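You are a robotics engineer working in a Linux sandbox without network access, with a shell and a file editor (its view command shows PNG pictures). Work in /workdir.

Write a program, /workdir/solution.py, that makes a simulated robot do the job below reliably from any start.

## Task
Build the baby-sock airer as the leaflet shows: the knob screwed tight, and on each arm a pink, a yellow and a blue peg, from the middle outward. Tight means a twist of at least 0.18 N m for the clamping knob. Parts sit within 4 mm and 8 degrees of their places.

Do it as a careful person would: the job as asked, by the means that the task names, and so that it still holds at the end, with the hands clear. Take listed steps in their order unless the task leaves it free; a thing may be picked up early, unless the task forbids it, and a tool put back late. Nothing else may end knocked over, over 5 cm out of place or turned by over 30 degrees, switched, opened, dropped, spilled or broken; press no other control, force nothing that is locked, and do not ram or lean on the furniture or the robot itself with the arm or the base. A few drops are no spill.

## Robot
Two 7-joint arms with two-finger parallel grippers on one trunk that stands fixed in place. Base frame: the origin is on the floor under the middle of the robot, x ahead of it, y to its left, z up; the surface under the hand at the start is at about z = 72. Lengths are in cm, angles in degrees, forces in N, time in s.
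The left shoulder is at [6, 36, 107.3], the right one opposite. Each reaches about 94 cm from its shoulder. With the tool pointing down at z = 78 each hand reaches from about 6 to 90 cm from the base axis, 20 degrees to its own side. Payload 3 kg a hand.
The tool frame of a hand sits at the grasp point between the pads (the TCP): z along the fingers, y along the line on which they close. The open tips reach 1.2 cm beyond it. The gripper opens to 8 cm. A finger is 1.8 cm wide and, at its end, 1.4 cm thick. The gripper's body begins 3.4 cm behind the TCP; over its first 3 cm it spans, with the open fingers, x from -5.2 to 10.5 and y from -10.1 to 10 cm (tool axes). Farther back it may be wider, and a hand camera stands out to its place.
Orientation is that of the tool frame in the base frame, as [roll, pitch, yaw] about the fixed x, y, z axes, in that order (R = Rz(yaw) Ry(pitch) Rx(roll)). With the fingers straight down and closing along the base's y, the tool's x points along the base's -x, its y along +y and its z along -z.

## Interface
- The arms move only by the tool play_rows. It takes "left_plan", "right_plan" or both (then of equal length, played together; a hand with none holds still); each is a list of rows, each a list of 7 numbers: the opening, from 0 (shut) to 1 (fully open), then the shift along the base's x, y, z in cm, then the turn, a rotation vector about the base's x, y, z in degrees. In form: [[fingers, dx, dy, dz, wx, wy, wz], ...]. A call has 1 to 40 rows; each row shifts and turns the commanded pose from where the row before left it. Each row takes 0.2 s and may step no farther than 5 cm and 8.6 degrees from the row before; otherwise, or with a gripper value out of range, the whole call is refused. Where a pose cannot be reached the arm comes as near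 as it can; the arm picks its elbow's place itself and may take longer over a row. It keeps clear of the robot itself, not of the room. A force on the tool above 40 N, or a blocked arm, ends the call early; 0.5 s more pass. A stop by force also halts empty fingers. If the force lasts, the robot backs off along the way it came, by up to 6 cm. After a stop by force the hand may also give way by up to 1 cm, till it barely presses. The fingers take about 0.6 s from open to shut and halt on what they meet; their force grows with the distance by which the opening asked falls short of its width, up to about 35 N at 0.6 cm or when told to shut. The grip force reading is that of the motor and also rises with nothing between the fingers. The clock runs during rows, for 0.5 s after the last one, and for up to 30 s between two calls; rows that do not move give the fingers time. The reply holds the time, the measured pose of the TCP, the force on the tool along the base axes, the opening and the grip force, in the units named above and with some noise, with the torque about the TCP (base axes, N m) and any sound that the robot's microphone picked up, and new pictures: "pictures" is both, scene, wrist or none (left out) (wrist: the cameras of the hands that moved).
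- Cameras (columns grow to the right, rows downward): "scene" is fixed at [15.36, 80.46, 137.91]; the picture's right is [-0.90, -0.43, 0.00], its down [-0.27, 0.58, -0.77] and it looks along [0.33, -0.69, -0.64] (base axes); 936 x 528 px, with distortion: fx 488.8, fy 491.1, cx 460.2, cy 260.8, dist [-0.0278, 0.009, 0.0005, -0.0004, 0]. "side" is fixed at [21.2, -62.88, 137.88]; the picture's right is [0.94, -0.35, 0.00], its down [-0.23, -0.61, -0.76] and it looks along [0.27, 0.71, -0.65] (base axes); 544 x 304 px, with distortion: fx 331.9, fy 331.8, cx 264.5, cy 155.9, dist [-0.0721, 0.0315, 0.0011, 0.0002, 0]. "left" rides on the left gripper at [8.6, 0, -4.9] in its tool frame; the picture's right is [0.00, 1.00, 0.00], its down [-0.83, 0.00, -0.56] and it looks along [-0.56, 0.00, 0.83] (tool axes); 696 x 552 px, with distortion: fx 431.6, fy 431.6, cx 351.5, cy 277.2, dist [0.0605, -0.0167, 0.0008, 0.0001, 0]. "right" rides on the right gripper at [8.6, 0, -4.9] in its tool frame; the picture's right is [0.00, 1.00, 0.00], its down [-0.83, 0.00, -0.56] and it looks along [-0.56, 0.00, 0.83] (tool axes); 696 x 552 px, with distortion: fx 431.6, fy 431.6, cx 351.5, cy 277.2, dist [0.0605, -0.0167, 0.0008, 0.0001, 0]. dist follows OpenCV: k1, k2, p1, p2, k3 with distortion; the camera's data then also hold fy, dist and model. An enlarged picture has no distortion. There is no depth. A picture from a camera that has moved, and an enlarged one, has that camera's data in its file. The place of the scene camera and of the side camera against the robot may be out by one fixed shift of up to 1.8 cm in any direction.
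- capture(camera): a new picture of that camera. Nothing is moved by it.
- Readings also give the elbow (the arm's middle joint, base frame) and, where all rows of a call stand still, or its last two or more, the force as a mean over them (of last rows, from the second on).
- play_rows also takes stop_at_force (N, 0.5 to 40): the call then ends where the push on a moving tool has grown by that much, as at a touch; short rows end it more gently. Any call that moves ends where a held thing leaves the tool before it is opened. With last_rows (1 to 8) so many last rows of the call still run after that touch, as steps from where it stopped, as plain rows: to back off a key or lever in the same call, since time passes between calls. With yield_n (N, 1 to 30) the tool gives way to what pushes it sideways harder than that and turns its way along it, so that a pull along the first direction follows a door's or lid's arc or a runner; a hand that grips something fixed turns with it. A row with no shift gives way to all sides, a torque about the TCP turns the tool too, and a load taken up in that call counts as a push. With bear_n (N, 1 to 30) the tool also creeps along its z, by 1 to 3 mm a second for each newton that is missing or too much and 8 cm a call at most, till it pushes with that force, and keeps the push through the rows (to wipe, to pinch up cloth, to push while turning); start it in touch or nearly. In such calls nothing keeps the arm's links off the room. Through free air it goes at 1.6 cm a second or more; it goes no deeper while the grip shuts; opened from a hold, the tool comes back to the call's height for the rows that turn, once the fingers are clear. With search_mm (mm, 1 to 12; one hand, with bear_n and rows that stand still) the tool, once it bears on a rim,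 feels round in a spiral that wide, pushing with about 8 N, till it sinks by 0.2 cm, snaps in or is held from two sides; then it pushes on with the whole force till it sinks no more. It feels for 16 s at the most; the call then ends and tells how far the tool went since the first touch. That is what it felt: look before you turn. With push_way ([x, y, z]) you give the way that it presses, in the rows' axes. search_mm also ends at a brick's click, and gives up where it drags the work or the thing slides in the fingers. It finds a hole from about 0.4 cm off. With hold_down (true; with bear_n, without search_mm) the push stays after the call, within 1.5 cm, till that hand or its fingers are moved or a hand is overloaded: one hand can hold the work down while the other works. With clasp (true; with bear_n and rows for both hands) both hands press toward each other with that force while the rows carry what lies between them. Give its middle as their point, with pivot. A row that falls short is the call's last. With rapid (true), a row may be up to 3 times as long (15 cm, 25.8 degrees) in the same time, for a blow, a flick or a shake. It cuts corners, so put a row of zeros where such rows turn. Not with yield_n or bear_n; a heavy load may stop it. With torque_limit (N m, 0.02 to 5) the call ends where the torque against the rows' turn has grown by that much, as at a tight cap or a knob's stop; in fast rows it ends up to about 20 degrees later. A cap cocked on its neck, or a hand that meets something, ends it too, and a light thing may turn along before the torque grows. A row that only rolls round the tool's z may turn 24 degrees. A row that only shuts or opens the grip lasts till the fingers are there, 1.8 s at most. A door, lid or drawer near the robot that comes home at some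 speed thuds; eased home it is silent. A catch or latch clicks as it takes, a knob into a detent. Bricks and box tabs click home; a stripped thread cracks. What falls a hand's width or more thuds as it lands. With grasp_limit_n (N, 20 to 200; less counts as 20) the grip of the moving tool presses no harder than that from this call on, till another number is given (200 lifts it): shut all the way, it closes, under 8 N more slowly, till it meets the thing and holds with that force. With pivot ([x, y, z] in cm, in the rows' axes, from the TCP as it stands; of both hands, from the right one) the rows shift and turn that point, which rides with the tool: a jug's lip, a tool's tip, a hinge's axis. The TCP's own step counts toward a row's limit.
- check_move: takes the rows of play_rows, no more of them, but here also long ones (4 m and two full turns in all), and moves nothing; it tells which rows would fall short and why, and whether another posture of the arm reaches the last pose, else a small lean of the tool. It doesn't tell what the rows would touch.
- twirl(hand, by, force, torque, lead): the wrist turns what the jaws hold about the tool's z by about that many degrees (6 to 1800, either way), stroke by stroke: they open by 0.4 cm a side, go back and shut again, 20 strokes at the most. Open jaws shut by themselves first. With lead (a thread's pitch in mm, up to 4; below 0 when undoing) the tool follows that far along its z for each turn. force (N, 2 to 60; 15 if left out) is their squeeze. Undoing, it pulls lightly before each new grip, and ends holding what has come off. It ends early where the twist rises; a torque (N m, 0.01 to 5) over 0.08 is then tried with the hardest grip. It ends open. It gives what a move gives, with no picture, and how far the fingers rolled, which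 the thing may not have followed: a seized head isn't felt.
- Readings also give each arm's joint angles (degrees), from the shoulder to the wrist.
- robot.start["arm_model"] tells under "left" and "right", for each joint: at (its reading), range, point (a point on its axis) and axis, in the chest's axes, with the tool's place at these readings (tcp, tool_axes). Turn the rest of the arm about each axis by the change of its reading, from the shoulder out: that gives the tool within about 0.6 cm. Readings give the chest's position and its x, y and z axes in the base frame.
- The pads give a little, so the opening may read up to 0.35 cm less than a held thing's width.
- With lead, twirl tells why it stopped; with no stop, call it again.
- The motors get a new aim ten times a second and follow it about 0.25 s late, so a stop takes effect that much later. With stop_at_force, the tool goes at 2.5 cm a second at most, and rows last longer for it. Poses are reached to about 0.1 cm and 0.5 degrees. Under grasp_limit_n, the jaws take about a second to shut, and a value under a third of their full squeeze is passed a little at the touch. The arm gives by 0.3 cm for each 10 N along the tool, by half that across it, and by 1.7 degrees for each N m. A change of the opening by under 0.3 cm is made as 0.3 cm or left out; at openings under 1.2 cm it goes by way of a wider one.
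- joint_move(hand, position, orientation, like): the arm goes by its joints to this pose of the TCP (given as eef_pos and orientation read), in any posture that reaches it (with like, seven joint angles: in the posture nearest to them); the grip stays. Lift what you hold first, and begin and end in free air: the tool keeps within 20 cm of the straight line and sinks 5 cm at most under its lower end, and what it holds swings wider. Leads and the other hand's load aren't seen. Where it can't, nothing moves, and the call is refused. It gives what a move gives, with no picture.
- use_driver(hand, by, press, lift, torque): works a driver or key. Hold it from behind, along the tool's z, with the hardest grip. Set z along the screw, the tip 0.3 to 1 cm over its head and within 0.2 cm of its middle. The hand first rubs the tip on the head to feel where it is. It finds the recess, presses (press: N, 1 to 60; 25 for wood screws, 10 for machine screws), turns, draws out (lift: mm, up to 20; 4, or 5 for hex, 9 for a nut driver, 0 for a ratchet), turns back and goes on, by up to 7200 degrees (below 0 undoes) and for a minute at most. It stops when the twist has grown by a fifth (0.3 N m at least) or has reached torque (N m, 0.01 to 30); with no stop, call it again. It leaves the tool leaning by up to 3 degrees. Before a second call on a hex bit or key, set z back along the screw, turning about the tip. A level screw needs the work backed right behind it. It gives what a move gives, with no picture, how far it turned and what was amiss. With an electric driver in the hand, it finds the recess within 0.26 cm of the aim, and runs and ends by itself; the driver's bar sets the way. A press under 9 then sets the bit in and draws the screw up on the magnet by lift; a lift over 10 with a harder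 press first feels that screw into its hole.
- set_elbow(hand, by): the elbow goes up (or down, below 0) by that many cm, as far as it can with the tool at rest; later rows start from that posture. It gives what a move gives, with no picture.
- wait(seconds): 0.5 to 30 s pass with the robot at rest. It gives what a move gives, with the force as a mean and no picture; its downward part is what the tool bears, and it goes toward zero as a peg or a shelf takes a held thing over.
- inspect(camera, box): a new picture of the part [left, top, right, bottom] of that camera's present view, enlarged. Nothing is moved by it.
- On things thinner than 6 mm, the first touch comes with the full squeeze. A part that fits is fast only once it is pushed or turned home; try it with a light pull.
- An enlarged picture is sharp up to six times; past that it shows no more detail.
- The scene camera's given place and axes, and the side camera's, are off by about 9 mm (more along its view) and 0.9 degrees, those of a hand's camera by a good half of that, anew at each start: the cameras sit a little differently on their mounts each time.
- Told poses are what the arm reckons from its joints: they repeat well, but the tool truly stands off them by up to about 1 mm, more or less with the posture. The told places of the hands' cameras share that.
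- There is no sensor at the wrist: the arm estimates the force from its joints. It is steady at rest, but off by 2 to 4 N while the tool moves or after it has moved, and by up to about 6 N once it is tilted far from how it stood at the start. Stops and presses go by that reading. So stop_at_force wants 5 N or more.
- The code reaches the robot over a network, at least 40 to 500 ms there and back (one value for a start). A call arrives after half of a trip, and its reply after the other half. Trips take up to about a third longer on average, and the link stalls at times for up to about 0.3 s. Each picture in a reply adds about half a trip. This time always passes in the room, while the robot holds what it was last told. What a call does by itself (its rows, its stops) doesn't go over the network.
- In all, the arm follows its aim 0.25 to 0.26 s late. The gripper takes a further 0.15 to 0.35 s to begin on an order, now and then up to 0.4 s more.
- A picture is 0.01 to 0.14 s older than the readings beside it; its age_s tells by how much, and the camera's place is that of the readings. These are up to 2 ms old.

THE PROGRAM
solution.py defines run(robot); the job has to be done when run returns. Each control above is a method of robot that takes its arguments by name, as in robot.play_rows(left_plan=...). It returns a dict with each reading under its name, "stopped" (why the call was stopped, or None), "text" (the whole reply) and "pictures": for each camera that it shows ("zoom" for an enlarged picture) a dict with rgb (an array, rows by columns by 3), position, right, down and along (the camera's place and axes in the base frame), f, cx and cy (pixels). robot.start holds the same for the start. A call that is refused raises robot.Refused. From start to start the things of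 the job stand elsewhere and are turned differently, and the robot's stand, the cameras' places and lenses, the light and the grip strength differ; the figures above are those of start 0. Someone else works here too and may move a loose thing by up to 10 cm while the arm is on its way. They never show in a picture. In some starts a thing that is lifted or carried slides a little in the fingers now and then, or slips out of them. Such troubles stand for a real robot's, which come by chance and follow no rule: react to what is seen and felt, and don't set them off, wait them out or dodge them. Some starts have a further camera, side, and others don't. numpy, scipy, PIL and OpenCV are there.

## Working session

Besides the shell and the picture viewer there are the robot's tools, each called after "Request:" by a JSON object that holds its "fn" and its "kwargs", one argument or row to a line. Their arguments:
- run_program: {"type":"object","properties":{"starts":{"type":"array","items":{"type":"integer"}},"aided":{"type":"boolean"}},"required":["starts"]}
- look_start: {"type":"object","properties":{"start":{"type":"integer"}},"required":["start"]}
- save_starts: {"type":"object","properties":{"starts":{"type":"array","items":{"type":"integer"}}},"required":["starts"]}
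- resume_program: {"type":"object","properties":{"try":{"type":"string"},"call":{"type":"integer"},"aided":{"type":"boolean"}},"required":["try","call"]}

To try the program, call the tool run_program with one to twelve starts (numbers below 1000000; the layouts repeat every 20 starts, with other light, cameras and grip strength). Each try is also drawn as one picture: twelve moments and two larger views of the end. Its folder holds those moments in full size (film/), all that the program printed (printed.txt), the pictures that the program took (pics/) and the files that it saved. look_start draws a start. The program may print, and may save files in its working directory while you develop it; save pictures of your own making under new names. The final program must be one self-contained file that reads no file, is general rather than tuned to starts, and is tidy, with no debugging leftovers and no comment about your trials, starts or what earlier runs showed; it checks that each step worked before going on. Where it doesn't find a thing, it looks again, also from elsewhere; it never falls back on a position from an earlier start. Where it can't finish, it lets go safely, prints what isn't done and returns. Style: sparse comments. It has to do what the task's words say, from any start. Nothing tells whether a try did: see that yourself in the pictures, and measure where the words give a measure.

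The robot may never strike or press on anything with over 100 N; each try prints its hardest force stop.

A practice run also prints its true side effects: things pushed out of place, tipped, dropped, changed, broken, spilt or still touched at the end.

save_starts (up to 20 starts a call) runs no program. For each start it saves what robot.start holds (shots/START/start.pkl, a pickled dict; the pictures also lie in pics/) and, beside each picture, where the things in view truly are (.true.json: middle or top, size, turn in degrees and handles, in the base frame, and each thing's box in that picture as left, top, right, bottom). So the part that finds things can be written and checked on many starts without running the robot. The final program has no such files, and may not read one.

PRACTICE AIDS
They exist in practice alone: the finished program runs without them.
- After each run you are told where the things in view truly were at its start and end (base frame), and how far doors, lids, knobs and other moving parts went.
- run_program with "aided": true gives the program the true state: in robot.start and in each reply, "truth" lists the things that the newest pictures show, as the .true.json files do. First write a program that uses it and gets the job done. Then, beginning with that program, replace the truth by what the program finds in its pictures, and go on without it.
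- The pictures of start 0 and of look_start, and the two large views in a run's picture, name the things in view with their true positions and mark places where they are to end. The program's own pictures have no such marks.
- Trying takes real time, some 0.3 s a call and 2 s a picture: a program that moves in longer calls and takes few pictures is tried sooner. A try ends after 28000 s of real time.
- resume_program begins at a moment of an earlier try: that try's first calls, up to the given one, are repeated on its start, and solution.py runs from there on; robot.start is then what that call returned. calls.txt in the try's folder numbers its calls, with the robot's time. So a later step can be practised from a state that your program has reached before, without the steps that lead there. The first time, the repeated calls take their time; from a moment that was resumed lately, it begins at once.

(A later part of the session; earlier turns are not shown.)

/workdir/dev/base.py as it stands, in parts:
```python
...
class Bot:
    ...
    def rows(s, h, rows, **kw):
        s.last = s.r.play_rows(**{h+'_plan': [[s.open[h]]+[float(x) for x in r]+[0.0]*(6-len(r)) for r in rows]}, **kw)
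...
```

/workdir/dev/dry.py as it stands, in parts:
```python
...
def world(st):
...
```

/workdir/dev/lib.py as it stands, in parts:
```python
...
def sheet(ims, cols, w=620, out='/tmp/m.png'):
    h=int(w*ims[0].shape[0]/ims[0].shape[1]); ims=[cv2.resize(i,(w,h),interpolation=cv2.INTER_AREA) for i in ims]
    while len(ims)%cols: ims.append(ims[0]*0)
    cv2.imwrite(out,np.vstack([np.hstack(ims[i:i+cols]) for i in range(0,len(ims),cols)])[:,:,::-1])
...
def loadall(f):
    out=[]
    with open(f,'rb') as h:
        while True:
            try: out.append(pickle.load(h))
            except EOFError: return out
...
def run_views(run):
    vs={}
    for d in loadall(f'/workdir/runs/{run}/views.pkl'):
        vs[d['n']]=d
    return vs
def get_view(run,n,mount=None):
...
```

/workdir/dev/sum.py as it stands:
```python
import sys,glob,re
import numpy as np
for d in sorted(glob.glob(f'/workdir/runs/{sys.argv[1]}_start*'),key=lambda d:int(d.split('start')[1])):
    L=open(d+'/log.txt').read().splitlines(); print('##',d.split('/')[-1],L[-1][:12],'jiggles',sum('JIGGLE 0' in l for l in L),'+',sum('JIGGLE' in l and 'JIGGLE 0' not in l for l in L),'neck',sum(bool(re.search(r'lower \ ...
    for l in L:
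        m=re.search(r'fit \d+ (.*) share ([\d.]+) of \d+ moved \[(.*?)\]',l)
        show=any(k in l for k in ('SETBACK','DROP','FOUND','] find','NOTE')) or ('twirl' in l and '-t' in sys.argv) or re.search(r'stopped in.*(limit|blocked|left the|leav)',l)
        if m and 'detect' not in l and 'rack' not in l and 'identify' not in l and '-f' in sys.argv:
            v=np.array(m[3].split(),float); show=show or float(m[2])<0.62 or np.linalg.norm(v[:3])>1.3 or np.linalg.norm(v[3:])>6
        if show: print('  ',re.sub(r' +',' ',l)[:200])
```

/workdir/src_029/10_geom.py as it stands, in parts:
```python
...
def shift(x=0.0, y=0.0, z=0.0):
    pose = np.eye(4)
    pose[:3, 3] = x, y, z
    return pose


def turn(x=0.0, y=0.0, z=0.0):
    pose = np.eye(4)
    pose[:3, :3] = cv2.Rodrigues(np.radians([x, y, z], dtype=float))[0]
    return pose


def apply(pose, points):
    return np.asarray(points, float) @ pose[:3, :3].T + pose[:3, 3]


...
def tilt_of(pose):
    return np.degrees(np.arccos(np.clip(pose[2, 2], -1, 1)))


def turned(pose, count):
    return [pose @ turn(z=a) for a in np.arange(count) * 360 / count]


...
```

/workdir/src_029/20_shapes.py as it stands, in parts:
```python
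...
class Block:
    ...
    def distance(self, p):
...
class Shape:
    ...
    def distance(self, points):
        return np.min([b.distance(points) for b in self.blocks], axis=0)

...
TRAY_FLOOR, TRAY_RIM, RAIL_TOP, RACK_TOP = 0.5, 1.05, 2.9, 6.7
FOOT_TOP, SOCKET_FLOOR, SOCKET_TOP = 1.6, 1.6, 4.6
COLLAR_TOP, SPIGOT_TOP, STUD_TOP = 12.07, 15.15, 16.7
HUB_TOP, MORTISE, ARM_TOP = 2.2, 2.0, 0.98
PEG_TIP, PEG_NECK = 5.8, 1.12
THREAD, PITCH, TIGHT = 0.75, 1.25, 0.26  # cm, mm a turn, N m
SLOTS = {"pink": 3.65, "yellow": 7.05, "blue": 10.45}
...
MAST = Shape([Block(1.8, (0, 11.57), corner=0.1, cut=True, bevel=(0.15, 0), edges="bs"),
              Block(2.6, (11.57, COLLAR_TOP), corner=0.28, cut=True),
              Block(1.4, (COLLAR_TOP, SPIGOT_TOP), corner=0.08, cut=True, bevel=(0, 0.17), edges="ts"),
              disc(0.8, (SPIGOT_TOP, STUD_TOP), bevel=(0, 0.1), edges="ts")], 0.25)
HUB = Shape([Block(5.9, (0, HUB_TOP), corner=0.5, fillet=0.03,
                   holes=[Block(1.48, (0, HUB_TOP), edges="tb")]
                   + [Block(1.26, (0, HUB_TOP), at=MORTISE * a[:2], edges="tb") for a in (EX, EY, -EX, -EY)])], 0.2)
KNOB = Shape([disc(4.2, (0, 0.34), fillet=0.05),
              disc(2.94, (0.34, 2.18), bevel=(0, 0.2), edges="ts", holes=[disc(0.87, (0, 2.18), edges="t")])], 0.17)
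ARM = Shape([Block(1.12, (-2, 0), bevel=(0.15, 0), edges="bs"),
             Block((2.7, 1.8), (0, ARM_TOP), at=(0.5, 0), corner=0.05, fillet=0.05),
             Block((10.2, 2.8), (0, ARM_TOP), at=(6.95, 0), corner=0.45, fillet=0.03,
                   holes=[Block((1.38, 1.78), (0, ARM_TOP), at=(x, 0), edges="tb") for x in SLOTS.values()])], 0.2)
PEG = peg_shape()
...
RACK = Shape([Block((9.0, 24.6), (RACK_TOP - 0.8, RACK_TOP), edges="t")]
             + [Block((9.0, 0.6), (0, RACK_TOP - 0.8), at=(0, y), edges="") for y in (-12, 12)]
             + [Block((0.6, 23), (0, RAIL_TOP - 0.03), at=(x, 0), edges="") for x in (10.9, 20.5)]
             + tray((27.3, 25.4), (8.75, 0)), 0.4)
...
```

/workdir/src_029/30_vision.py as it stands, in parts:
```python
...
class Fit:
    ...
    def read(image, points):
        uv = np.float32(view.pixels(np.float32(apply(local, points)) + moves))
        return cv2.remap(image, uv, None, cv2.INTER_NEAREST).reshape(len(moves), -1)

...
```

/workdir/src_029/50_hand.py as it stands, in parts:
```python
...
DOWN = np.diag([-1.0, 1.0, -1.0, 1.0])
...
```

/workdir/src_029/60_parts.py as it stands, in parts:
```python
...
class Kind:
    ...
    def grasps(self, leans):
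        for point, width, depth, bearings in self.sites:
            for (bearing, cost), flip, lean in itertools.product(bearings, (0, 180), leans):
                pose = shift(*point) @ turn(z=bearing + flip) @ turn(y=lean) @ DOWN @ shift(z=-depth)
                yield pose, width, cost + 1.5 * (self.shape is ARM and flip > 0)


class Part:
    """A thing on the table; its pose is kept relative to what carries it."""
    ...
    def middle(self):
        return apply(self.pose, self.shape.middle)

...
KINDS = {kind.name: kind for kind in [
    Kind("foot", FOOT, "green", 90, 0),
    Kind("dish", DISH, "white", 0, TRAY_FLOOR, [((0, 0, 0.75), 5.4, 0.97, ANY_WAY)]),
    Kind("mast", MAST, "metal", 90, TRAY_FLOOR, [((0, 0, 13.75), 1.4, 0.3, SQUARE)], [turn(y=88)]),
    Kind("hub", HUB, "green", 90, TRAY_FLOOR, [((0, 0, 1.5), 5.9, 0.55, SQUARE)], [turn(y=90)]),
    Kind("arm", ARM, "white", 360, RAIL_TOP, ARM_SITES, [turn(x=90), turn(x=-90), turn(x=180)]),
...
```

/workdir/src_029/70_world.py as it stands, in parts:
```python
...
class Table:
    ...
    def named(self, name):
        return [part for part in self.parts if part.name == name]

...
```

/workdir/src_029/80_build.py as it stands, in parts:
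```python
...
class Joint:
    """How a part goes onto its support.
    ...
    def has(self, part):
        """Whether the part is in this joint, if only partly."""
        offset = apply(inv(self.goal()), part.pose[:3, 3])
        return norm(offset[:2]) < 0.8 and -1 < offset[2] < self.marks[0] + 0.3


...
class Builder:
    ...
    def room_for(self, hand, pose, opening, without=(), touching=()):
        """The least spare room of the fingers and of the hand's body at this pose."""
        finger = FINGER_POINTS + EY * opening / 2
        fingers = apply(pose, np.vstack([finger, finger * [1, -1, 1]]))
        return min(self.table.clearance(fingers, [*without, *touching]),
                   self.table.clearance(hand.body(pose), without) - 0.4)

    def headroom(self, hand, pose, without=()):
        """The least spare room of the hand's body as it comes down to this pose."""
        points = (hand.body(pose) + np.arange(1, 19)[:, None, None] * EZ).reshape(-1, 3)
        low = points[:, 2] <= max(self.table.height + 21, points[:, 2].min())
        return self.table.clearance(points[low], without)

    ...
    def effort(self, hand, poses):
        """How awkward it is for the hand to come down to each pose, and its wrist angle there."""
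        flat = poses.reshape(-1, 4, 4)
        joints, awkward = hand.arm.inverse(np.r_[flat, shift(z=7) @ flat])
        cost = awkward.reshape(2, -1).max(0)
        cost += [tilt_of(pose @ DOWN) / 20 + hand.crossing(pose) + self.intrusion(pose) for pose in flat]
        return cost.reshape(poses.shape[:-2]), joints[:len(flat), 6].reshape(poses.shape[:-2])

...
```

```bash
cd /workdir && cat dev/lib.py dev/sf.py dev/ed.py dev/make.sh; grep -n "" runs/030_start21/log.txt | awk -F: '$0 ~ /\[15[0-9] |\[16[0-9] |\[17[0-9] /' | cut -c1-220 | head -90
```

```text
import glob, pickle, sys, time
for f in sorted(glob.glob('/workdir/src/*.py')): exec(compile(open(f).read(), f, 'exec'))
np.set_printoptions(precision=3,suppress=True,linewidth=200)
def draw(view, items, screens=(), k=1):
    im = cv2.resize(view.rgb, None, fx=k, fy=k, interpolation=cv2.INTER_CUBIC)
    for shape, pose in items:
        local = inv(view.pose)@pose
        t = Trace(view, shape, local, [s for s in screens if s[1] is not pose]); t.measure(0.08); h=t.hits(local)
        for uv,ok in zip(t.uv,h): cv2.circle(im, tuple(np.round(((uv+.5)*k-.5)*16).astype(int)), 20, (0,0,255) if ok else (255,0,0), -1, cv2.LINE_AA, 4)
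    return im
def sheet(ims, cols, w=620, out='/tmp/m.png'):
    h=int(w*ims[0].shape[0]/ims[0].shape[1]); ims=[cv2.resize(i,(w,h),interpolation=cv2.INTER_AREA) for i in ims]
    while len(ims)%cols: ims.append(ims[0]*0)
    cv2.imwrite(out,np.vstack([np.hstack(ims[i:i+cols]) for i in range(0,len(ims),cols)])[:,:,::-1])
DEV['on']=False
import json, re
def loadall(f):
    out=[]
    with open(f,'rb') as h:
        while True:
            try: out.append(pickle.load(h))
            except EOFError: return out
class FakeHand: pass
def run_views(run):
    vs={}
    for d in loadall(f'/workdir/runs/{run}/views.pkl'):
        vs[d['n']]=d
    return vs
def get_view(run,n,mount=None):
    d=run_views(run)[n]
    fs=sorted((g for g in glob.glob(f'/workdir/runs/{run}/pics/*.png')), key=lambda g:int(g.split('/')[-1].split('_')[0]))
    ns=list(run_views(run)); f=fs[-len(ns):][ns.index(n)]
    pic=dict(d['pic']); pic['rgb']=cv2.imread(f)[:,:,::-1]
    told=shift(*pic['position']); told[:3,:3]=Rotation.from_matrix(np.c_[pic['right'],pic['down'],pic['along']]).as_matrix()
    v=View(pic,d.get('told',told),d['mount'] if mount is None else mount); v.n=n; v.width=d['width']; v.age=pic.get('age_s')
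    v.hand=FakeHand(); v.hand.name=d['hand']; v.hand.wood=d['wood'] if d['wood'] is not None else wood_tone(v)[0]
    v.tool=v.told@inv(CAMERA); v.fingers=[(FINGER, v.tool @ turn(z=a) @ shift(y=v.width / 2)) for a in (0, 180)]
    return v
def show_fits(run, ns, cols=2, w=700):
    fits=loadall(f'/workdir/runs/{run}/fits.pkl'); ims=[]
    for n in ns:
        v=get_view(run,n); im=v.rgb.copy()
        for f in fits:
            if f['n']==n:
                v.pose=f['cam']; keep=v.rgb; v.blurred(0.7)
                local=inv(v.pose)@f['pose']; t=Trace(v,globals()[f['shape']],local,[(globals()[s],p) for s,p in f['screens']]); t.measure(0.08); h=t.hits(local)
                for uv,ok in zip(t.uv,h): cv2.circle(im, tuple(np.round(uv*16).astype(int)), 20, (0,0,255) if ok else (255,0,0), -1, cv2.LINE_AA, 4)
        cv2.putText(im,str(n),(8,28),0,0.9,(0,0,0),2); ims.append(im)
    sheet(ims,cols,w)
def truth(i):
    seen={}
    for f in glob.glob(f'/workdir/shots/{i%20}/pics/*.true.json'):
        for t in json.load(open(f))['things']: seen[(t['name'],tuple(t['centre']))]=t
    out=[]
    for t in seen.values():
        x,y,z=t['centre']; n=t['name']; r=turn(z=t['yaw'])
        if 'foot' in n: out.append((FOOT,shift(x,y,72)@r))
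        if 'dish' in n: out.append((DISH,shift(x,y,72.5)@r))
        if 'mast' in n: out.append((MAST,shift(x,y,72.5)@r))
        if 'hub' in n: out.append((HUB,shift(x,y,72.5)@r))
        if ' arm' in n: out.append((ARM,shift(x,y,74.9)@r@shift(-5.6)))
        if 'peg' in n: out.append((PEG,shift(x,y,78.7)@r))
    return out
exec(open('/workdir/dev/lib.py').read())
def draw_fits(run,n):
    v=get_view(run,n); im=v.rgb.copy()
    for f in loadall(f'/workdir/runs/{run}/fits.pkl'):
        if f['n']==n and '-raw' not in sys.argv:
            v.pose=f['cam']; local=inv(v.pose)@f['pose']; t=Trace(v,globals()[f['shape']],local,[(globals()[s],p) for s,p in f['screens']]); t.measure(0.08); h=t.hits(local)
            for uv,ok in zip(t.uv,h): cv2.circle(im, tuple(np.round(uv*16).astype(int)), 22, (0,0,255) if ok else (255,0,0), -1, cv2.LINE_AA, 4)
    cv2.putText(im,f'{run.split("start")[1]}:{n}',(8,32),0,1,(0,0,0),2); return im
if __name__=='__main__':
  ims=[]
  for a in sys.argv[1:]:
    if 'start' in a: run=a
    elif a!='-raw': ims.append(draw_fits(run,int(a)))
  sheet(ims,1 if len(ims)==1 else 2 if len(ims) in (2,4) else 3,640 if len(ims) in (1,2,4) else 500)

def sub(f,a,b):
    f='/workdir/src/'+f; s=open(f).read(); assert s.count(a)==1,(f,a,s.count(a)); open(f,'w').write(s.replace(a,b))
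def between(f,a,b,new):
    f='/workdir/src/'+f; s=open(f).read(); i=s.index(a); j=s.index(b,i) if b else len(s); open(f,'w').write(s[:i]+new+s[j:])
#!/bin/bash
cd /workdir
if [ "$1" = final ]; then cat src/*.py | grep -v '#DEV' > solution.py; else cat src/*.py $1 > solution.py; fi
python3 -c "import ast;ast.parse(open('/workdir/solution.py').read())" && wc -l solution.py
288:[150 410]     . play_ l 7 [ 36.99 -23.98  87.67] F [ 1.7  0.9 -2.1] w 2.04 q [ 34  41  34  96 -28  52 -15]  
289:[151 413]     . play_ l 8 [ 36.94 -23.97  82.97] F [ 1.3  0.8 -2.2] w 2.04 q [ 36  45  31  96 -30  48 -13]  
290:[151 413] NOTE inject pink peg lift [ 36.93 -24.09  79.25]
291:[152 414]     . play_ l 1 [ 36.94 -23.98  82.98] F [ 1.1  1.  -2.5] w 3.25 q [ 36  45  31  96 -30  48 -13]  
292:[153 415]     . wait l 0 [ 36.94 -23.98  82.98] F [ 1.2  1.1 -2.3] w 3.25 q [ 36  45  31  96 -30  48 -13]  
293:[154 416]     . play_ l 1 [ 36.94 -23.98  82.98] F [ 1.1  1.  -2.3] w 0.0 q [ 36  45  31  96 -30  48 -13]  
294:[154 416] DROP pink peg [ 36.93 -24.1   79.26]
295:[154 416] SETBACK the pink peg left the fingers
296:[154 416] find pink peg [ 36.93 -24.1   79.26]
297:[155 421]     . play_ l 17 [ 39.8   50.08 107.98] F [ 0.7  0.1 -0.4] w 0.0 q [-25 -33   2 149   1  64 -24]  
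298:[156 426]     . play_ r 17 [ 37.21 -23.5  105.26] F [-0.5 -0.8  0.7] w 8.0 q [ 16 -26  10 146  -7  76 -32]  
299:[157 426]   suspect 1.01 [ 37.07 -24.09  77.79] 0 0
300:[157 426]   suspect 0.89 [ 37.04 -24.11  76.47] 0 86
301:[158 430]     . play_ r 6 [ 36.97 -28.02  96.06] F [0.6 2.2 0.5] w 8.0 q [ 21 -32  -8 167  -5  45 -72]  
302:[160 434]     . play_ r 16 [ 33.83 -22.15  95.77] F [-1.5  0.5  0.5] w 8.0 q [  6 -36  24 168  19  46  43]  
303:[161 434]   fit 157 identify pink peg share 0.75 of 110 moved [0. 0. 0. 0. 0. 0.] at [ 37.37 -23.8   76.37]
304:[161 434]   fit 159 identify pink peg share 0.75 of 110 moved [0. 0. 0. 0. 0. 0.] at [ 37.37 -23.8   76.37]
305:[161 434]   fit 161 identify pink peg share 0.75 of 110 moved [0. 0. 0. 0. 0. 0.] at [ 37.37 -23.8   76.37]
306:[161 434]   cand 0.75 110 [ 37.37 -23.8   76.37] 9 1.0
307:[161 434]   cand 0.68 155 [ 37.25 -23.61  76.42] 11 0.99
308:[162 437]     . play_ r 5 [ 41.71 -10.8  104.5 ] F [-1.8 -0.4  1.1] w 8.0 q [  6  -8  19 131  26  77  44]  
309:[163 437]   suspect 1.08 [ 37.04 -23.91  76.47] 0 86
310:[164 442]     . play_ r 7 [ 35.23 -20.54  94.37] F [-0.1  2.1  2.3] w 8.0 q [  2 -29  30 166  21  42  73]  
311:[166 447]     . play_ r 20 [ 37.08 -27.62  94.34] F [-0.7  3.5  0.2] w 8.0 q [ 23 -29  -9 168  -6  40 -70]  
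312:[167 447]   fit 163 identify pink peg share 0.60 of 167 moved [0. 0. 0. 0. 0. 0.] at [ 37.23 -24.25  76.9 ]
313:[167 447]   fit 165 identify pink peg share 0.60 of 167 moved [0. 0. 0. 0. 0. 0.] at [ 37.23 -24.25  76.9 ]
314:[167 447]   fit 167 identify pink peg share 0.60 of 167 moved [0. 0. 0. 0. 0. 0.] at [ 37.23 -24.25  76.9 ]
315:[167 447]   cand 0.6 167 [ 37.23 -24.25  76.9 ] 10 0.88
316:[168 450]     . play_ r 5 [ 37.   -39.13 105.02] F [0.1 2.1 0. ] w 8.0 q [  9 -43  -4 161 -25  66 -72]  
317:[169 450]   suspect 1.24 [ 37.04 -24.11  76.47] 0 86
318:[170 454]     . play_ r 5 [ 37.09 -27.84  94.41] F [-0.4 -1.8  0.9] w 8.0 q [ 22 -29  -9 168  -7  41 -70]  
319:[172 459]     . play_ r 20 [ 35.21 -20.71  94.41] F [0.7 1.  1. ] w 8.0 q [  2 -30  30 166  21  43  73]  
320:[173 459]   fit 169 identify pink peg share 0.47 of 173 moved [0. 0. 0. 0. 0. 0.] at [ 37.33 -24.71  77.2 ]
321:[173 459]   fit 171 identify pink peg share 0.47 of 173 moved [0. 0. 0. 0. 0. 0.] at [ 37.33 -24.71  77.2 ]
322:[173 459]   fit 173 identify pink peg share 0.47 of 173 moved [0. 0. 0. 0. 0. 0.] at [ 37.33 -24.71  77.2 ]
323:[173 459]   cand 0.47 173 [ 37.33 -24.71  77.2 ] 21 0.92
324:[174 462]     . play_ r 6 [ 27.68 -24.44 104.94] F [0.4 1.1 0. ] w 8.0 q [ 10 -48   6 162  18  82  39]  
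325:[175 462]   suspect 1.21 [ 36.63 -24.05  77.65] 0 0
326:[175 462]   suspect 1.08 [ 37.24 -24.11  76.47] 0 86
327:[176 466]     . play_ r 6 [ 34.83 -20.7   95.6 ] F [-0.2  0.2  1.2] w 8.0 q [  2 -33  30 166  22  46  73]  
328:[178 471]     . play_ r 20 [ 36.7  -27.78  95.59] F [ 0.4  2.  -0.7] w 8.0 q [ 23 -32 -10 168  -7  43 -70]  
329:[179 471]   fit 175 identify pink peg share 0.72 of 120 moved [0. 0. 0. 0. 0. 0.] at [ 37.41 -24.58  76.4 ]
330:[179 471]   fit 177 identify pink peg share 0.72 of 120 moved [0. 0. 0. 0. 0. 0.] at [ 37.41 -24.58  76.4 ]
331:[179 471]   fit 179 identify pink peg share 0.72 of 120 moved [0. 0. 0. 0. 0. 0.] at [ 37.41 -24.58  76.4 ]
332:[179 471]   cand 0.72 120 [ 37.41 -24.58  76.4 ] 11 0.96
333:[179 471]   cand 0.29 250 [ 37.21 -23.29  78.05] 32 0.78
```

```bash
cd /workdir && python3 dev/sf.py 030_start21 157 159 161 163 165 167
```

```text
(no output)
```

View /tmp/m.png

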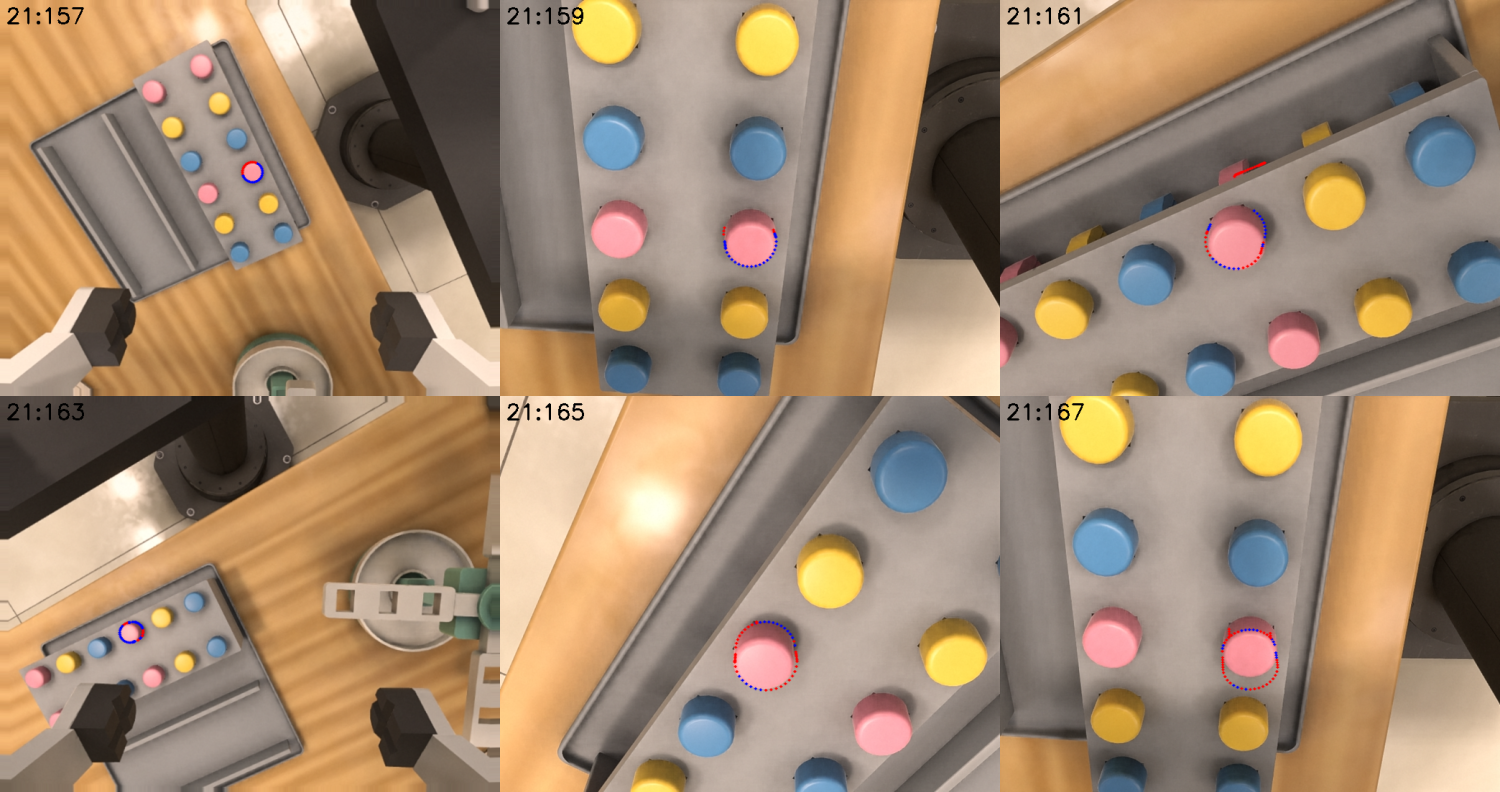

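```bash
cd /workdir && for d in runs/*_start*; do if [ -f $d/log.txt ]; then n=$(grep -c "held thing left" $d/log.txt); last=$(grep "=====" $d/log.txt | wc -l); if [ $n -gt 0 ]; then echo "$d mounts=$last"; grep -A1 "held thing left" $d/log.txt | cut -c1-150 | grep -v '^--'; fi; fi; done; echo; for d in runs/*_start*; do [ -f $d/log.txt ] && echo -n "$(basename $d):$(grep -c "=====" $d/log.txt) "; done
```

```text
runs/011_start10 mounts=20
[16 38]     . play_ l 11 [50.31 34.66 76.87] F [-1.3  2.1  0.8] w 0.0 q [ 22  23 -15 145  26  14 -48] stopped in row 1 (left hand): the held thing lef
[16 38] DROP dish [50.27 34.68 76.01]
[67 128]     . play_ r 3 [ 52.3  -34.44  78.26] F [ 0.9  1.  -1. ] w 0.0 q [  2  23   0 135   3  33   5] stopped in row 3 (right hand): the held thing
[67 128] DROP arm [ 52.55 -34.46  76.72]
runs/012_start30 mounts=20
[42 89]     . play_ l 3 [36.92 32.99 77.05] F [-0.8  0.2 -0.3] w 4.83 q [ 40  14 -27 161  36  21  -8] stopped in row 3 (left hand): the held thing lef
[42 89] DROP hub [36.9  32.98 75.96]
runs/012_start44 mounts=8
[111 224]     . play_ l 4 [59.33  6.05 99.14] F [0.5 1.2 0. ] w 0.0 q [ 11  17  14 110  22  57  75] stopped in row 3 (left hand): the held thing left 
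[111 224] DROP knob [59.22  5.84 98.4 ]
runs/014_start44 mounts=0
[12 92]     . play_ l 2 [66.51 20.33 76.01] F [-0.7  0.3  1.7] w 0.0 q [-11  45  22 109  31  29 -22] stopped in row 2 (left hand): the held thing left
[14 94]     . play_ l 4 [66.49 20.32 77.66] F [ 0.  -1.1 -0.1] w 0.0 q [-11  42  22 110  31  30 -22]  
runs/023_start44 mounts=0
[11 102]     . play_ r 28 [66.11 18.62 76.36] F [1.2 0.4 0.3] w 0.0 q [44 67 -2 62 -1 36 44] stopped in row 18 (right hand): the held thing left the t
runs/027_start29 mounts=20
[72 124]     . play_ l 3 [ 49.5  -21.53  78.28] F [ 1.  -1.3 -0.2] w 0.0 q [57 58 -9 72 19 60 43] stopped in row 3 (left hand): the held thing left th
[72 124] DROP arm [ 49.61 -21.53  76.76]
runs/030_start23 mounts=10
[16 51]     . play_ l 12 [51.48 42.79 77.05] F [-0.2 -0.5 -0.9] w 0.0 q [ 11  24 -15 142  24  15 -58] stopped in row 1 (left hand): the held thing lef
[16 51] DROP dish [51.35 42.87 76.12]
[52 114]     . play_ l 3 [36.1  47.08 76.95] F [-1.9 -0.5 -0.2] w 2.75 q [-10  14  -1 165  39   1 -35] stopped in row 3 (left hand): the held thing le
[52 114] DROP hub [36.1  47.07 76.03]
runs/030_start32 mounts=12
[140 254]     . play_ l 9 [56.46 32.37 77.73] F [0.2 1.5 0. ] w 0.0 q [-16  28  17 134 -23  21 -97] stopped in row 1 (left hand): the held thing left 
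[140 254] DROP knob [56.47 32.4  76.92]
[152 276]     . play_ l 10 [55.57 28.16 88.87] F [1.3 2.6 1.3] w 0.0 q [ -18   11   27  137   -9   34 -163] stopped in row 5 (left hand): the held thi
[152 276] DROP knob [55.5  28.16 88.07]

006_start0:2 006_start18:0 006_start2:1 006_start39:0 007_start0:3 007_start18:1 007_start2:3 007_start4:4 008_start0:7 008_start18:5 008_start2:7 008_start4:4 009_start0:13 009_start18:12 009_start2:9 010_start0:0 011_start1:19 011_start10:20 011_start11:20 011_start13:20 011_start14:20 011_start19:16 011_start3:20 011_start5:2 011_start6:6 011_start7:0 011_start8:20 011_start9:20 012_start21:20 012_start25:20 012_start26:20 012_start27:20 012_start30:20 012_start32:7 012_start35:20 012_start36:20 012_start37:20 012_start42:20 012_start44:8 012_start59:20 014_start44:0 015_start44:0 016_start44:0 017_start44:0 018_start44:0 019_start44:0 020_start44:0 021_start44:0 022_start44:0 023_start44:0 024_start44:0 025_start44:0 026_start0:0 027_start20:1 027_start23:20 027_start24:20 027_start28:20 027_start29:20 027_start33:20 027_start38:20 027_start50:20 027_start52:20 027_start57:20 027_start64:20 027_start70:20 028_start20:0 029_start20:20 029_start31:20 029_start34:20 029_start41:20 029_start43:20 029_start45:20 029_start46:20 029_start47:20 029_start49:20 029_start53:20 029_start55:20 029_start56:20 030_start21:9 030_start23:10 030_start25:12 030_start26:12 030_start27:20 030_start28:20 030_start32:12 030_start35:8 030_start36:7 030_start37:6 030_start38:20 030_start42:20 
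```

```bash
cd /workdir && cat > /tmp/t.py <<'E'
exec(open('/workdir/dev/lib.py').read())
p=shift(2.8,2,RACK_TOP)@turn(z=90)
print((RACK.distance(apply(p,PEG.inner))<0).mean())
E
python3 /tmp/t.py; ls dev
```

```text
0.1826086956521739
arms.py
ba.py
base.py
dry.py
dryall.sh
ed.py
fing.py
fing2.py
fits.py
last.py
lib.py
lines.npy
make.sh
mont.py
mounts.pkl
replay.py
rough.py
sf.py
sum.py
x_cap.py
x_drop.py
x_lean.py
x_pry.py
x_tw.py
x_two.py
x_wait.py
```

```bash
cd /workdir && cat dev/dry.py dev/dryall.sh; python3 dev/sum.py 030 2>/dev/null | sed -n '148,200p'
```

```text
exec(open('/workdir/dev/lib.py').read())
def world(st):
    class R: start=pickle.load(open(f'/workdir/shots/{st%20}/start.pkl','rb'))
    b=Builder(R); t=b.table; T=truth(st)
    for n in ('foot','dish','mast','hub'):
        t.parts+=[Part(KINDS[n],p) for s,p in T if s is KINDS[n].shape]
    arms=[p for s,p in T if s is ARM]; pegs=np.array([p[:3,3] for s,p in T if s is PEG]); yaw=yaw_of(arms[0])
    loc=apply(turn(z=-yaw),pegs); al=apply(turn(z=-yaw),np.array([p[:3,3] for p in arms]))
    best=min(((sum(min(abs(y-c-s) for s in range(-10,11,4)) for y in loc[:,1])+sum(min(abs(y-c-s) for s in (-9,-3,3,9)) for y in al[:,1]),c) for c in loc[:,1].max()-np.arange(-10,11,4)))[1]
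    rack=turn(z=yaw)@shift((loc[:,0].min()+loc[:,0].max())/2,best,72); t.rack=rack
    for y in (-9,-3,3,9): t.parts.append(Part(KINDS['arm'],turn(z=yaw)@shift(al[0,0],best+y,74.9)))
    for i,s in enumerate(RACK_SLOTS): t.parts.append(Part(KINDS[list(SLOTS)[i%3]+' peg'],rack@shift(*s,RACK_TOP)@turn(z=90)))
    d,m,h=[t.named(n)[0].middle for n in ('dish','mast','hub')]
    t.parts.append(Part(KINDS['knob'],shift(*(t.named('mast')[0].pose@shift(0,18.4))[:2,3],72.5)))
    t.tray=t.named('mast')[0].pose@turn(z=90)@shift(8.8,8.57,-0.5)
    for h in b.hands: h.wood=np.zeros(3)
    b.busy=b.left; b.front=t.named('foot')[0].middle[0]+15
    return b
def fake(b):
    b.survey=lambda:0
    def take(o):
        h,p,g,w=o[1:5]; b.busy=h
        h.aim=h.pose=p.pose@g; h.joints=h.arm.inverse(h.pose)[0][0]; p.attach(h); h.holds=p; h.width=w; h.opening=0
    def insert(h,j):
        h.pose=h.aim=j.goal(3)@inv(h.holds.local); h.joints=h.arm.inverse(h.pose)[0][0]
    def release(h,j):
        p=h.holds; p.attach(j.support); p.local=j.seat; h.holds=None
    b.take=take; b.insert=insert; b.release=b.screw=release; b.make_way=b.park=b.find_airer=b.look_over=lambda *a:1
if __name__=='__main__':
  for st in map(int,sys.argv[1:]):
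    b=world(st); out=[]; fake(b); T0=time.time()
    log=lambda *a: out.append(f'{a[1][:1]}{a[2][0].upper()}{a[3]:.0f}'+(f's{a[-1]}' if a[-1] else '')+('t' if a[-3]<1.3 else '')+(f'x{a[-5][0]:.0f}' if a[1]=='arm' and abs(a[-5][0]-5.35)>.6 else '')) if a[0]=='choose' else 0
    try: b.build()
    except (Setback,Impasse) as e: out.append(str(e))
    print(st,round(time.time()-T0),' '.join(out),flush=True)
def plan_view(b,extra=(),out='/tmp/m.png'):
    im=np.full((620,1100,3),255,np.uint8); f=lambda p:(int(550-p[1]*7),int(640-p[0]*7))
    for s,p in b.table.solids():
        for q in apply(p,s.points): cv2.circle(im,f(q),1,(0,0,0) if q[2]<84 else (255,0,0),-1)
    for pts in extra:
        for q in pts: cv2.circle(im,f(q),1,(0,0,255),-1)
    cv2.imwrite(out,im)
cd /workdir; (python3 dev/dry.py 0 1 2 3 4 5 6 7 8 9 > /tmp/a.txt 2>&1 & python3 dev/dry.py 10 11 12 13 14 15 16 17 18 19 > /tmp/b.txt 2>&1; wait); cat /tmp/a.txt /tmp/b.txt
   [25 72] FOUND dish [50.63 23.92 73.52] tilt 6 yaw 0
   [68 157] NOTE inject arm 0.3 [52.98 -6.66 94.8 ]
   [71 162] DROP arm [53.03 -6.69 94.8 ]
   [71 162] SETBACK the arm left the fingers
   [71 162] find arm [53.03 -6.69 94.8 ]
   [77 201] FOUND arm [53.08 -8.98 73.88] tilt 86 yaw 1
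   [119 305] NOTE inject arm 0.7 [49.04 -5.64 92.76]
   [122 309] DROP arm [49. -5.66 92.77]
   [122 309] SETBACK the arm left the fingers
   [122 309] find arm [49. -5.66 92.77]
   [128 349] FOUND arm [43.34 -5.86 75.07] tilt 86 yaw -92
   [128 349] NOTE Not finished: no hand can take the arm to its place
## 030_start38 [358 965]    jiggles 6 + 3 neck 8
   [14 56] SETBACK the fingers did not get round the dish (stopped in row 15 (left hand): the force on the tool changed by as much as was asked; the commanded pose now lies on the row's line, as far alon
   [16 58] SETBACK the dish is not where it was
   [16 58] find dish [57. 55.13 73.46]
   [22 70] FOUND dish [54.74 51.96 73.45] tilt 0 yaw 0
   [39 107] NOTE inject mast 0 [42.86 43.44 84.62]
   [42 112] DROP mast [42.84 43.44 84.6 ]
   [42 112] SETBACK the mast left the fingers
   [42 112] find mast [42.84 43.44 84.6 ]
   [48 136] FOUND mast [42.81 43.5 80.9 ] tilt 0 yaw -5
   [143 315] NOTE inject knob 0.8 [55.46 25.68 93.47]
   [146 320] DROP knob [55.49 25.7 93.48]
   [146 320] SETBACK the knob left the fingers
   [146 320] find knob [55.49 25.7 93.48]
   [166 361] FOUND knob [55.81 25.42 90.97] tilt 29 yaw -35
   [187 562] NOTE airer 0.83 [ 0.04 0.13 -0.06 0.05 0.01 -2.84]
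   [356 957] NOTE doubtful []
## 030_start42 [384 1087]   jiggles 8 + 6 neck 10
   [30 77] NOTE inject mast 0.2 [37.07 15.8 85.27]
   [33 82] DROP mast [37.03 15.67 85.26]
   [33 82] SETBACK the mast left the fingers
   [33 82] find mast [37.03 15.67 85.26]
   [39 108] FOUND mast [37.09 15.81 80.36] tilt 0 yaw 15
   [58 150] NOTE inject hub 0.8 [44.21 1.32 93.3 ]
   [61 155] DROP hub [44.18 1.37 93.31]
   [61 155] SETBACK the hub left the fingers
   [61 155] find hub [44.18 1.37 93.31]
   [69 172] FOUND hub [36.68 14.62 73.51] tilt 11 yaw 69
   [122 280] SETBACK the arm is not where it was
   [122 280] find arm [ 48.81 -40.88 74.35]
   [128 320] FOUND arm [ 46.6 -39.59 73.89] tilt 18 yaw -2
   [187 602] NOTE airer 0.77 [-0.22 -0.08 -0.05 0.12 0.37 -7.09]
   [382 1082] NOTE doubtful []
```

```bash
cd /workdir && cat > dev/state.py <<'E'
exec(open('/workdir/dev/dry.py').read().split("if __name__")[0])
exec('def plan_view'+open('/workdir/dev/dry.py').read().split("def plan_view")[1])
def state(run,k=-1):
    st=int(run.split('start')[1]); d=loadall(f'/workdir/runs/{run}/tables.pkl')[k]
    b=world(st); t=b.table; t.rack,t.tray,t.height=d['rack'],d['tray'],d['height']; t.parts=[]
    for n,pose,lost,seated,home in d['parts']:
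        p=Part(KINDS[n],pose); p.lost,p.seated,p.home=lost,seated,home; t.parts.append(p)
    b.front=t.named('foot')[0].middle[0]+15
    part=t.parts[d['i']]
    return b,part,joints_for(b,part),d
def joints_for(b,part):
    t=b.table; foot,mast,hub=[t.named(n)[0] for n in ('foot','mast','hub')]; clamp = COLLAR_TOP + HUB_TOP + ARM_TOP
    if part.shape is PEG: js=[Joint(arm, turned(shift(SLOTS[part.kind.colour], 0, ARM_TOP), 2), [PEG_TIP, PEG_NECK], (0, 0, -PEG_TIP)) for arm in t.named('arm')]
    if part.shape is ARM: js=[Joint(hub, [seat @ shift(x=MORTISE)], [2.0], (0, 0, -2), sight=1.5) for seat in turned(shift(z=HUB_TOP), 4)]
    if part.shape is KNOB: js=[Joint(mast, turned(shift(z=clamp), 6), [STUD_TOP - clamp, THREAD], sight=3)]
    if part.shape is HUB: js=[Joint(mast, turned(shift(z=COLLAR_TOP), 4), [STUD_TOP - COLLAR_TOP, SPIGOT_TOP - COLLAR_TOP], sight=3)]
    if part.shape is MAST: js=[Joint(foot, turned(shift(z=SOCKET_FLOOR), 4), [SOCKET_TOP - SOCKET_FLOOR])]
    return [j for j in js if not any(j.has(p) for p in t.named(part.name) if p.seated)]
E
cat > /tmp/t.py <<'E'
exec(open('/workdir/dev/state.py').read())
ims=[]
for st in (25,26,27,32,35,36,37,23):
    run=f'030_start{st}'; b,part,js,d=state(run)
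    ns=[n for n in run_views(run) if n<=d['n']] if st!=23 else [n for n in run_views(run) if n>d['n']][:3]
    im=get_view(run,ns[-3]).rgb.copy(); cv2.putText(im,f'{st}',(8,32),0,1,(0,0,0),2); ims.append(im)
sheet(ims,4,480)
E
python3 /tmp/t.py
```

```text
(no output)
```

View /tmp/m.png

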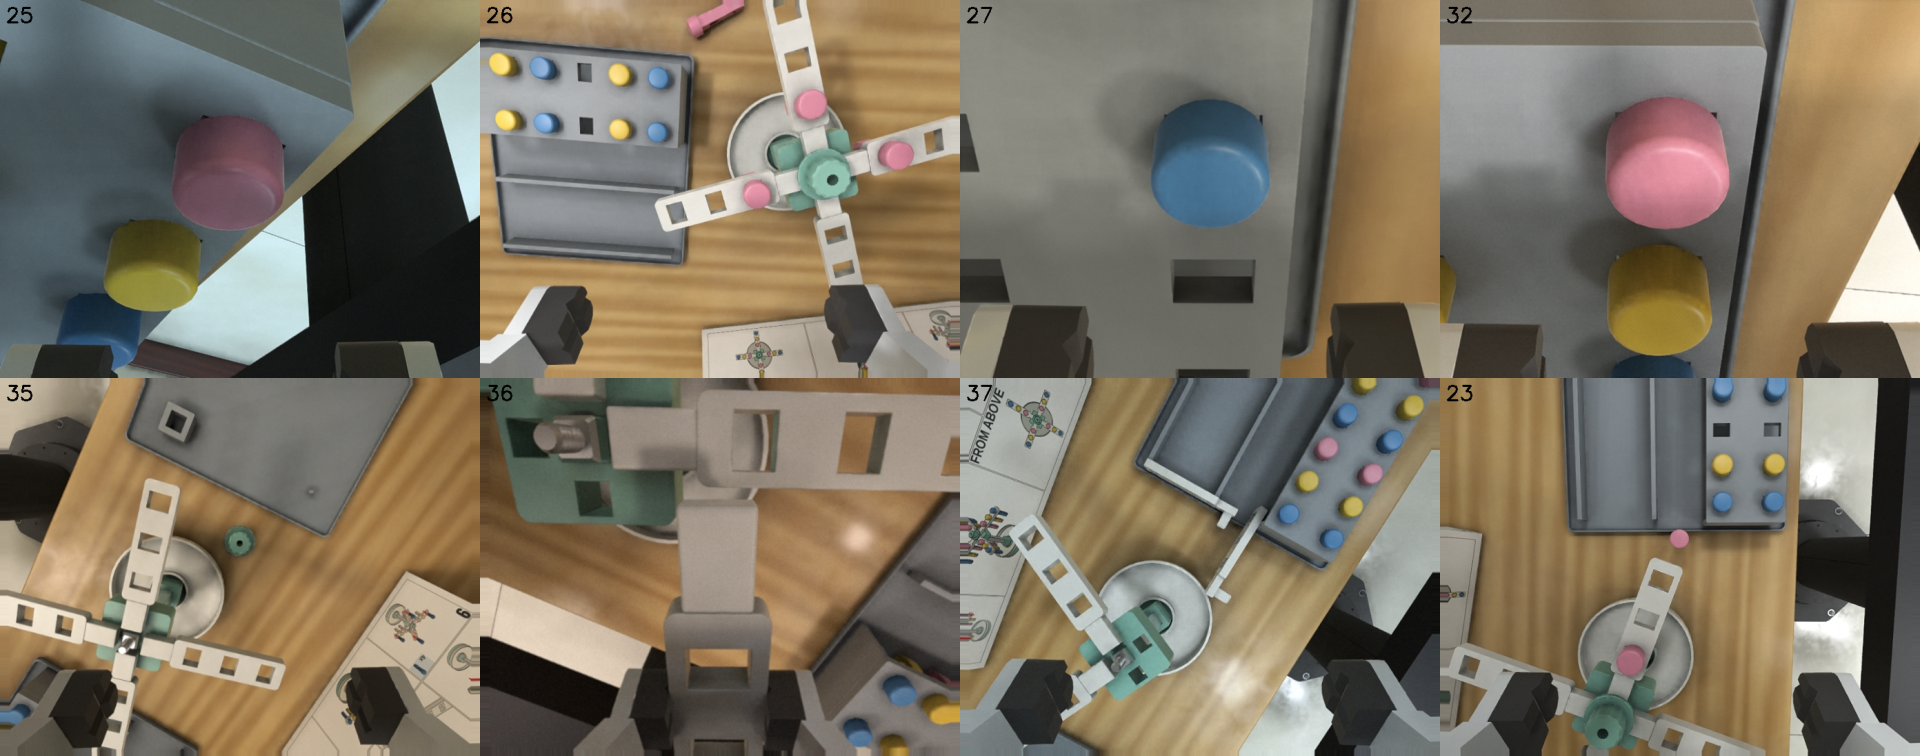

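```bash
cd /workdir && cat > /tmp/t.py <<'E'
exec(open('/workdir/dev/state.py').read())
for st in (25,26,27,32,35,36,37):
    run=f'030_start{st}'; b,part,js,d=state(run); T0=time.time()
    print('##',st,part.name,part.middle,'axis z',part.pose[:3,2],'y',part.pose[:3,1],'foot',b.table.named('foot')[0].middle)
    leans=(0,12,22,32,40,47,54,65,77,90,105,120)
    G=list(part.kind.grasps({*leans,*(-l for l in leans)}))
    for h in b.hands:
        P=np.array([part.pose@g for g,_,_ in G]); c,_=b.effort(h,P); rows=[]
        for (g,w,_),p,cc in zip(G,P,c):
            if tilt_of(p@DOWN)<70 and np.isfinite(cc):
                r=max(b.room_for(h,shift(z=k)@p,w+0.7,[],[part]) for k in (0,.25)); hr=b.headroom(h,p,[part])
                rows.append((round(tilt_of(g@DOWN)),round(tilt_of(p@DOWN)),round(r,2),round(hr,1)))
        print(h.name,len(rows),'ok',[r for r in rows if r[2]>.12 and r[3]>1.1][:8],'| room only',[r for r in rows if r[2]>.12 and r[3]<=1.1][:6],'| best',sorted(rows,key=lambda r:-r[2])[:2])
E
python3 /tmp/t.py 2>&1 | sed 's/np.float64//g'
```

```text
## 25 pink peg [53.517  1.268 72.844] axis z [-0.905 -0.414  0.093] y [ 0.395 -0.902 -0.172] foot [49.025  8.365 74.305]
left 73 ok [] | room only [] | best [(47, 39, (-0.48), (-0.7)), (40, 45, (-0.53), (-0.5))]
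right 72 ok [] | room only [] | best [(65, 27, (-0.74), (-0.9)), (120, 37, (-0.88), (-0.9))]
## 26 pink peg [36.002 -9.757 72.893] axis z [ 0.456 -0.886  0.081] y [-0.03   0.076  0.997] foot [52.287 -0.865 74.238]
left 84 ok [] | room only [] | best [(77, 21, (-0.01), (1.1)), (90, 20, (-0.19), (-0.0))]
right 88 ok [] | room only [] | best [(77, 8, (-0.37), (-0.1)), (65, 28, (-0.39), (0.2))]
## 27 blue peg [36.594 -2.854 72.739] axis z [-0.004  0.995  0.097] y [-1.    -0.001 -0.029] foot [47.762 11.48  74.296]
left 51 ok [] | room only [(105, 21, (0.26), (-0.1))] | best [(105, 21, (0.26), (-0.1)), (120, 36, (-0.5), (-0.1))]
right 72 ok [] | room only [] | best [(90, 6, (-0.54), (-0.6)), (54, 30, (-0.56), (-0.6))]
## 32 pink peg [ 44.051 -13.863  73.329] axis z [ 0.286 -0.955  0.08 ] y [-0.005  0.082  0.997] foot [51.891 13.166 74.294]
left 56 ok [] | room only [] | best [(77, 22, (-0.46), (0.6)), (65, 29, (-0.59), (0.1))]
right 97 ok [] | room only [] | best [(77, 22, (-0.46), (0.6)), (77, 22, (-0.46), (0.6))]
## 35 knob [56.965 22.969 73.022] axis z [-0.002 -0.013  1.   ] y [0.027 1.    0.013] foot [51.902 12.564 74.353]
left 130 ok [] | room only [(40, 40, (0.5), (-0.5)), (47, 47, (0.17), (-0.3)), (22, 21, (0.66), (-0.3)), (32, 31, (0.57), (0.0)), (40, 39, (0.52), (1.0)), (22, 21, (0.66), (0.2))] | best [(22, 21, (0.66), (-0.3)), (22, 21, (0.66), (0.2))]
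right 70 ok [] | room only [] | best [(0, 1, (-0.16), (-0.4)), (0, 1, (-0.24), (-0.5))]
## 36 arm [ 62.734 -10.728  73.352] axis z [-0.937 -0.349 -0.008] y [-0.007 -0.005  1.   ] foot [48.919 14.625 74.438]
left 0 ok [] | room only [] | best []
right 0 ok [] | room only [] | best []
## 37 arm [43.338 -5.86  75.074] axis z [ 0.996 -0.046  0.071] y [ 0.077  0.163 -0.984] foot [48.896  6.723 74.413]
left 0 ok [] | room only [] | best []
right 0 ok [] | room only [] | best []
```

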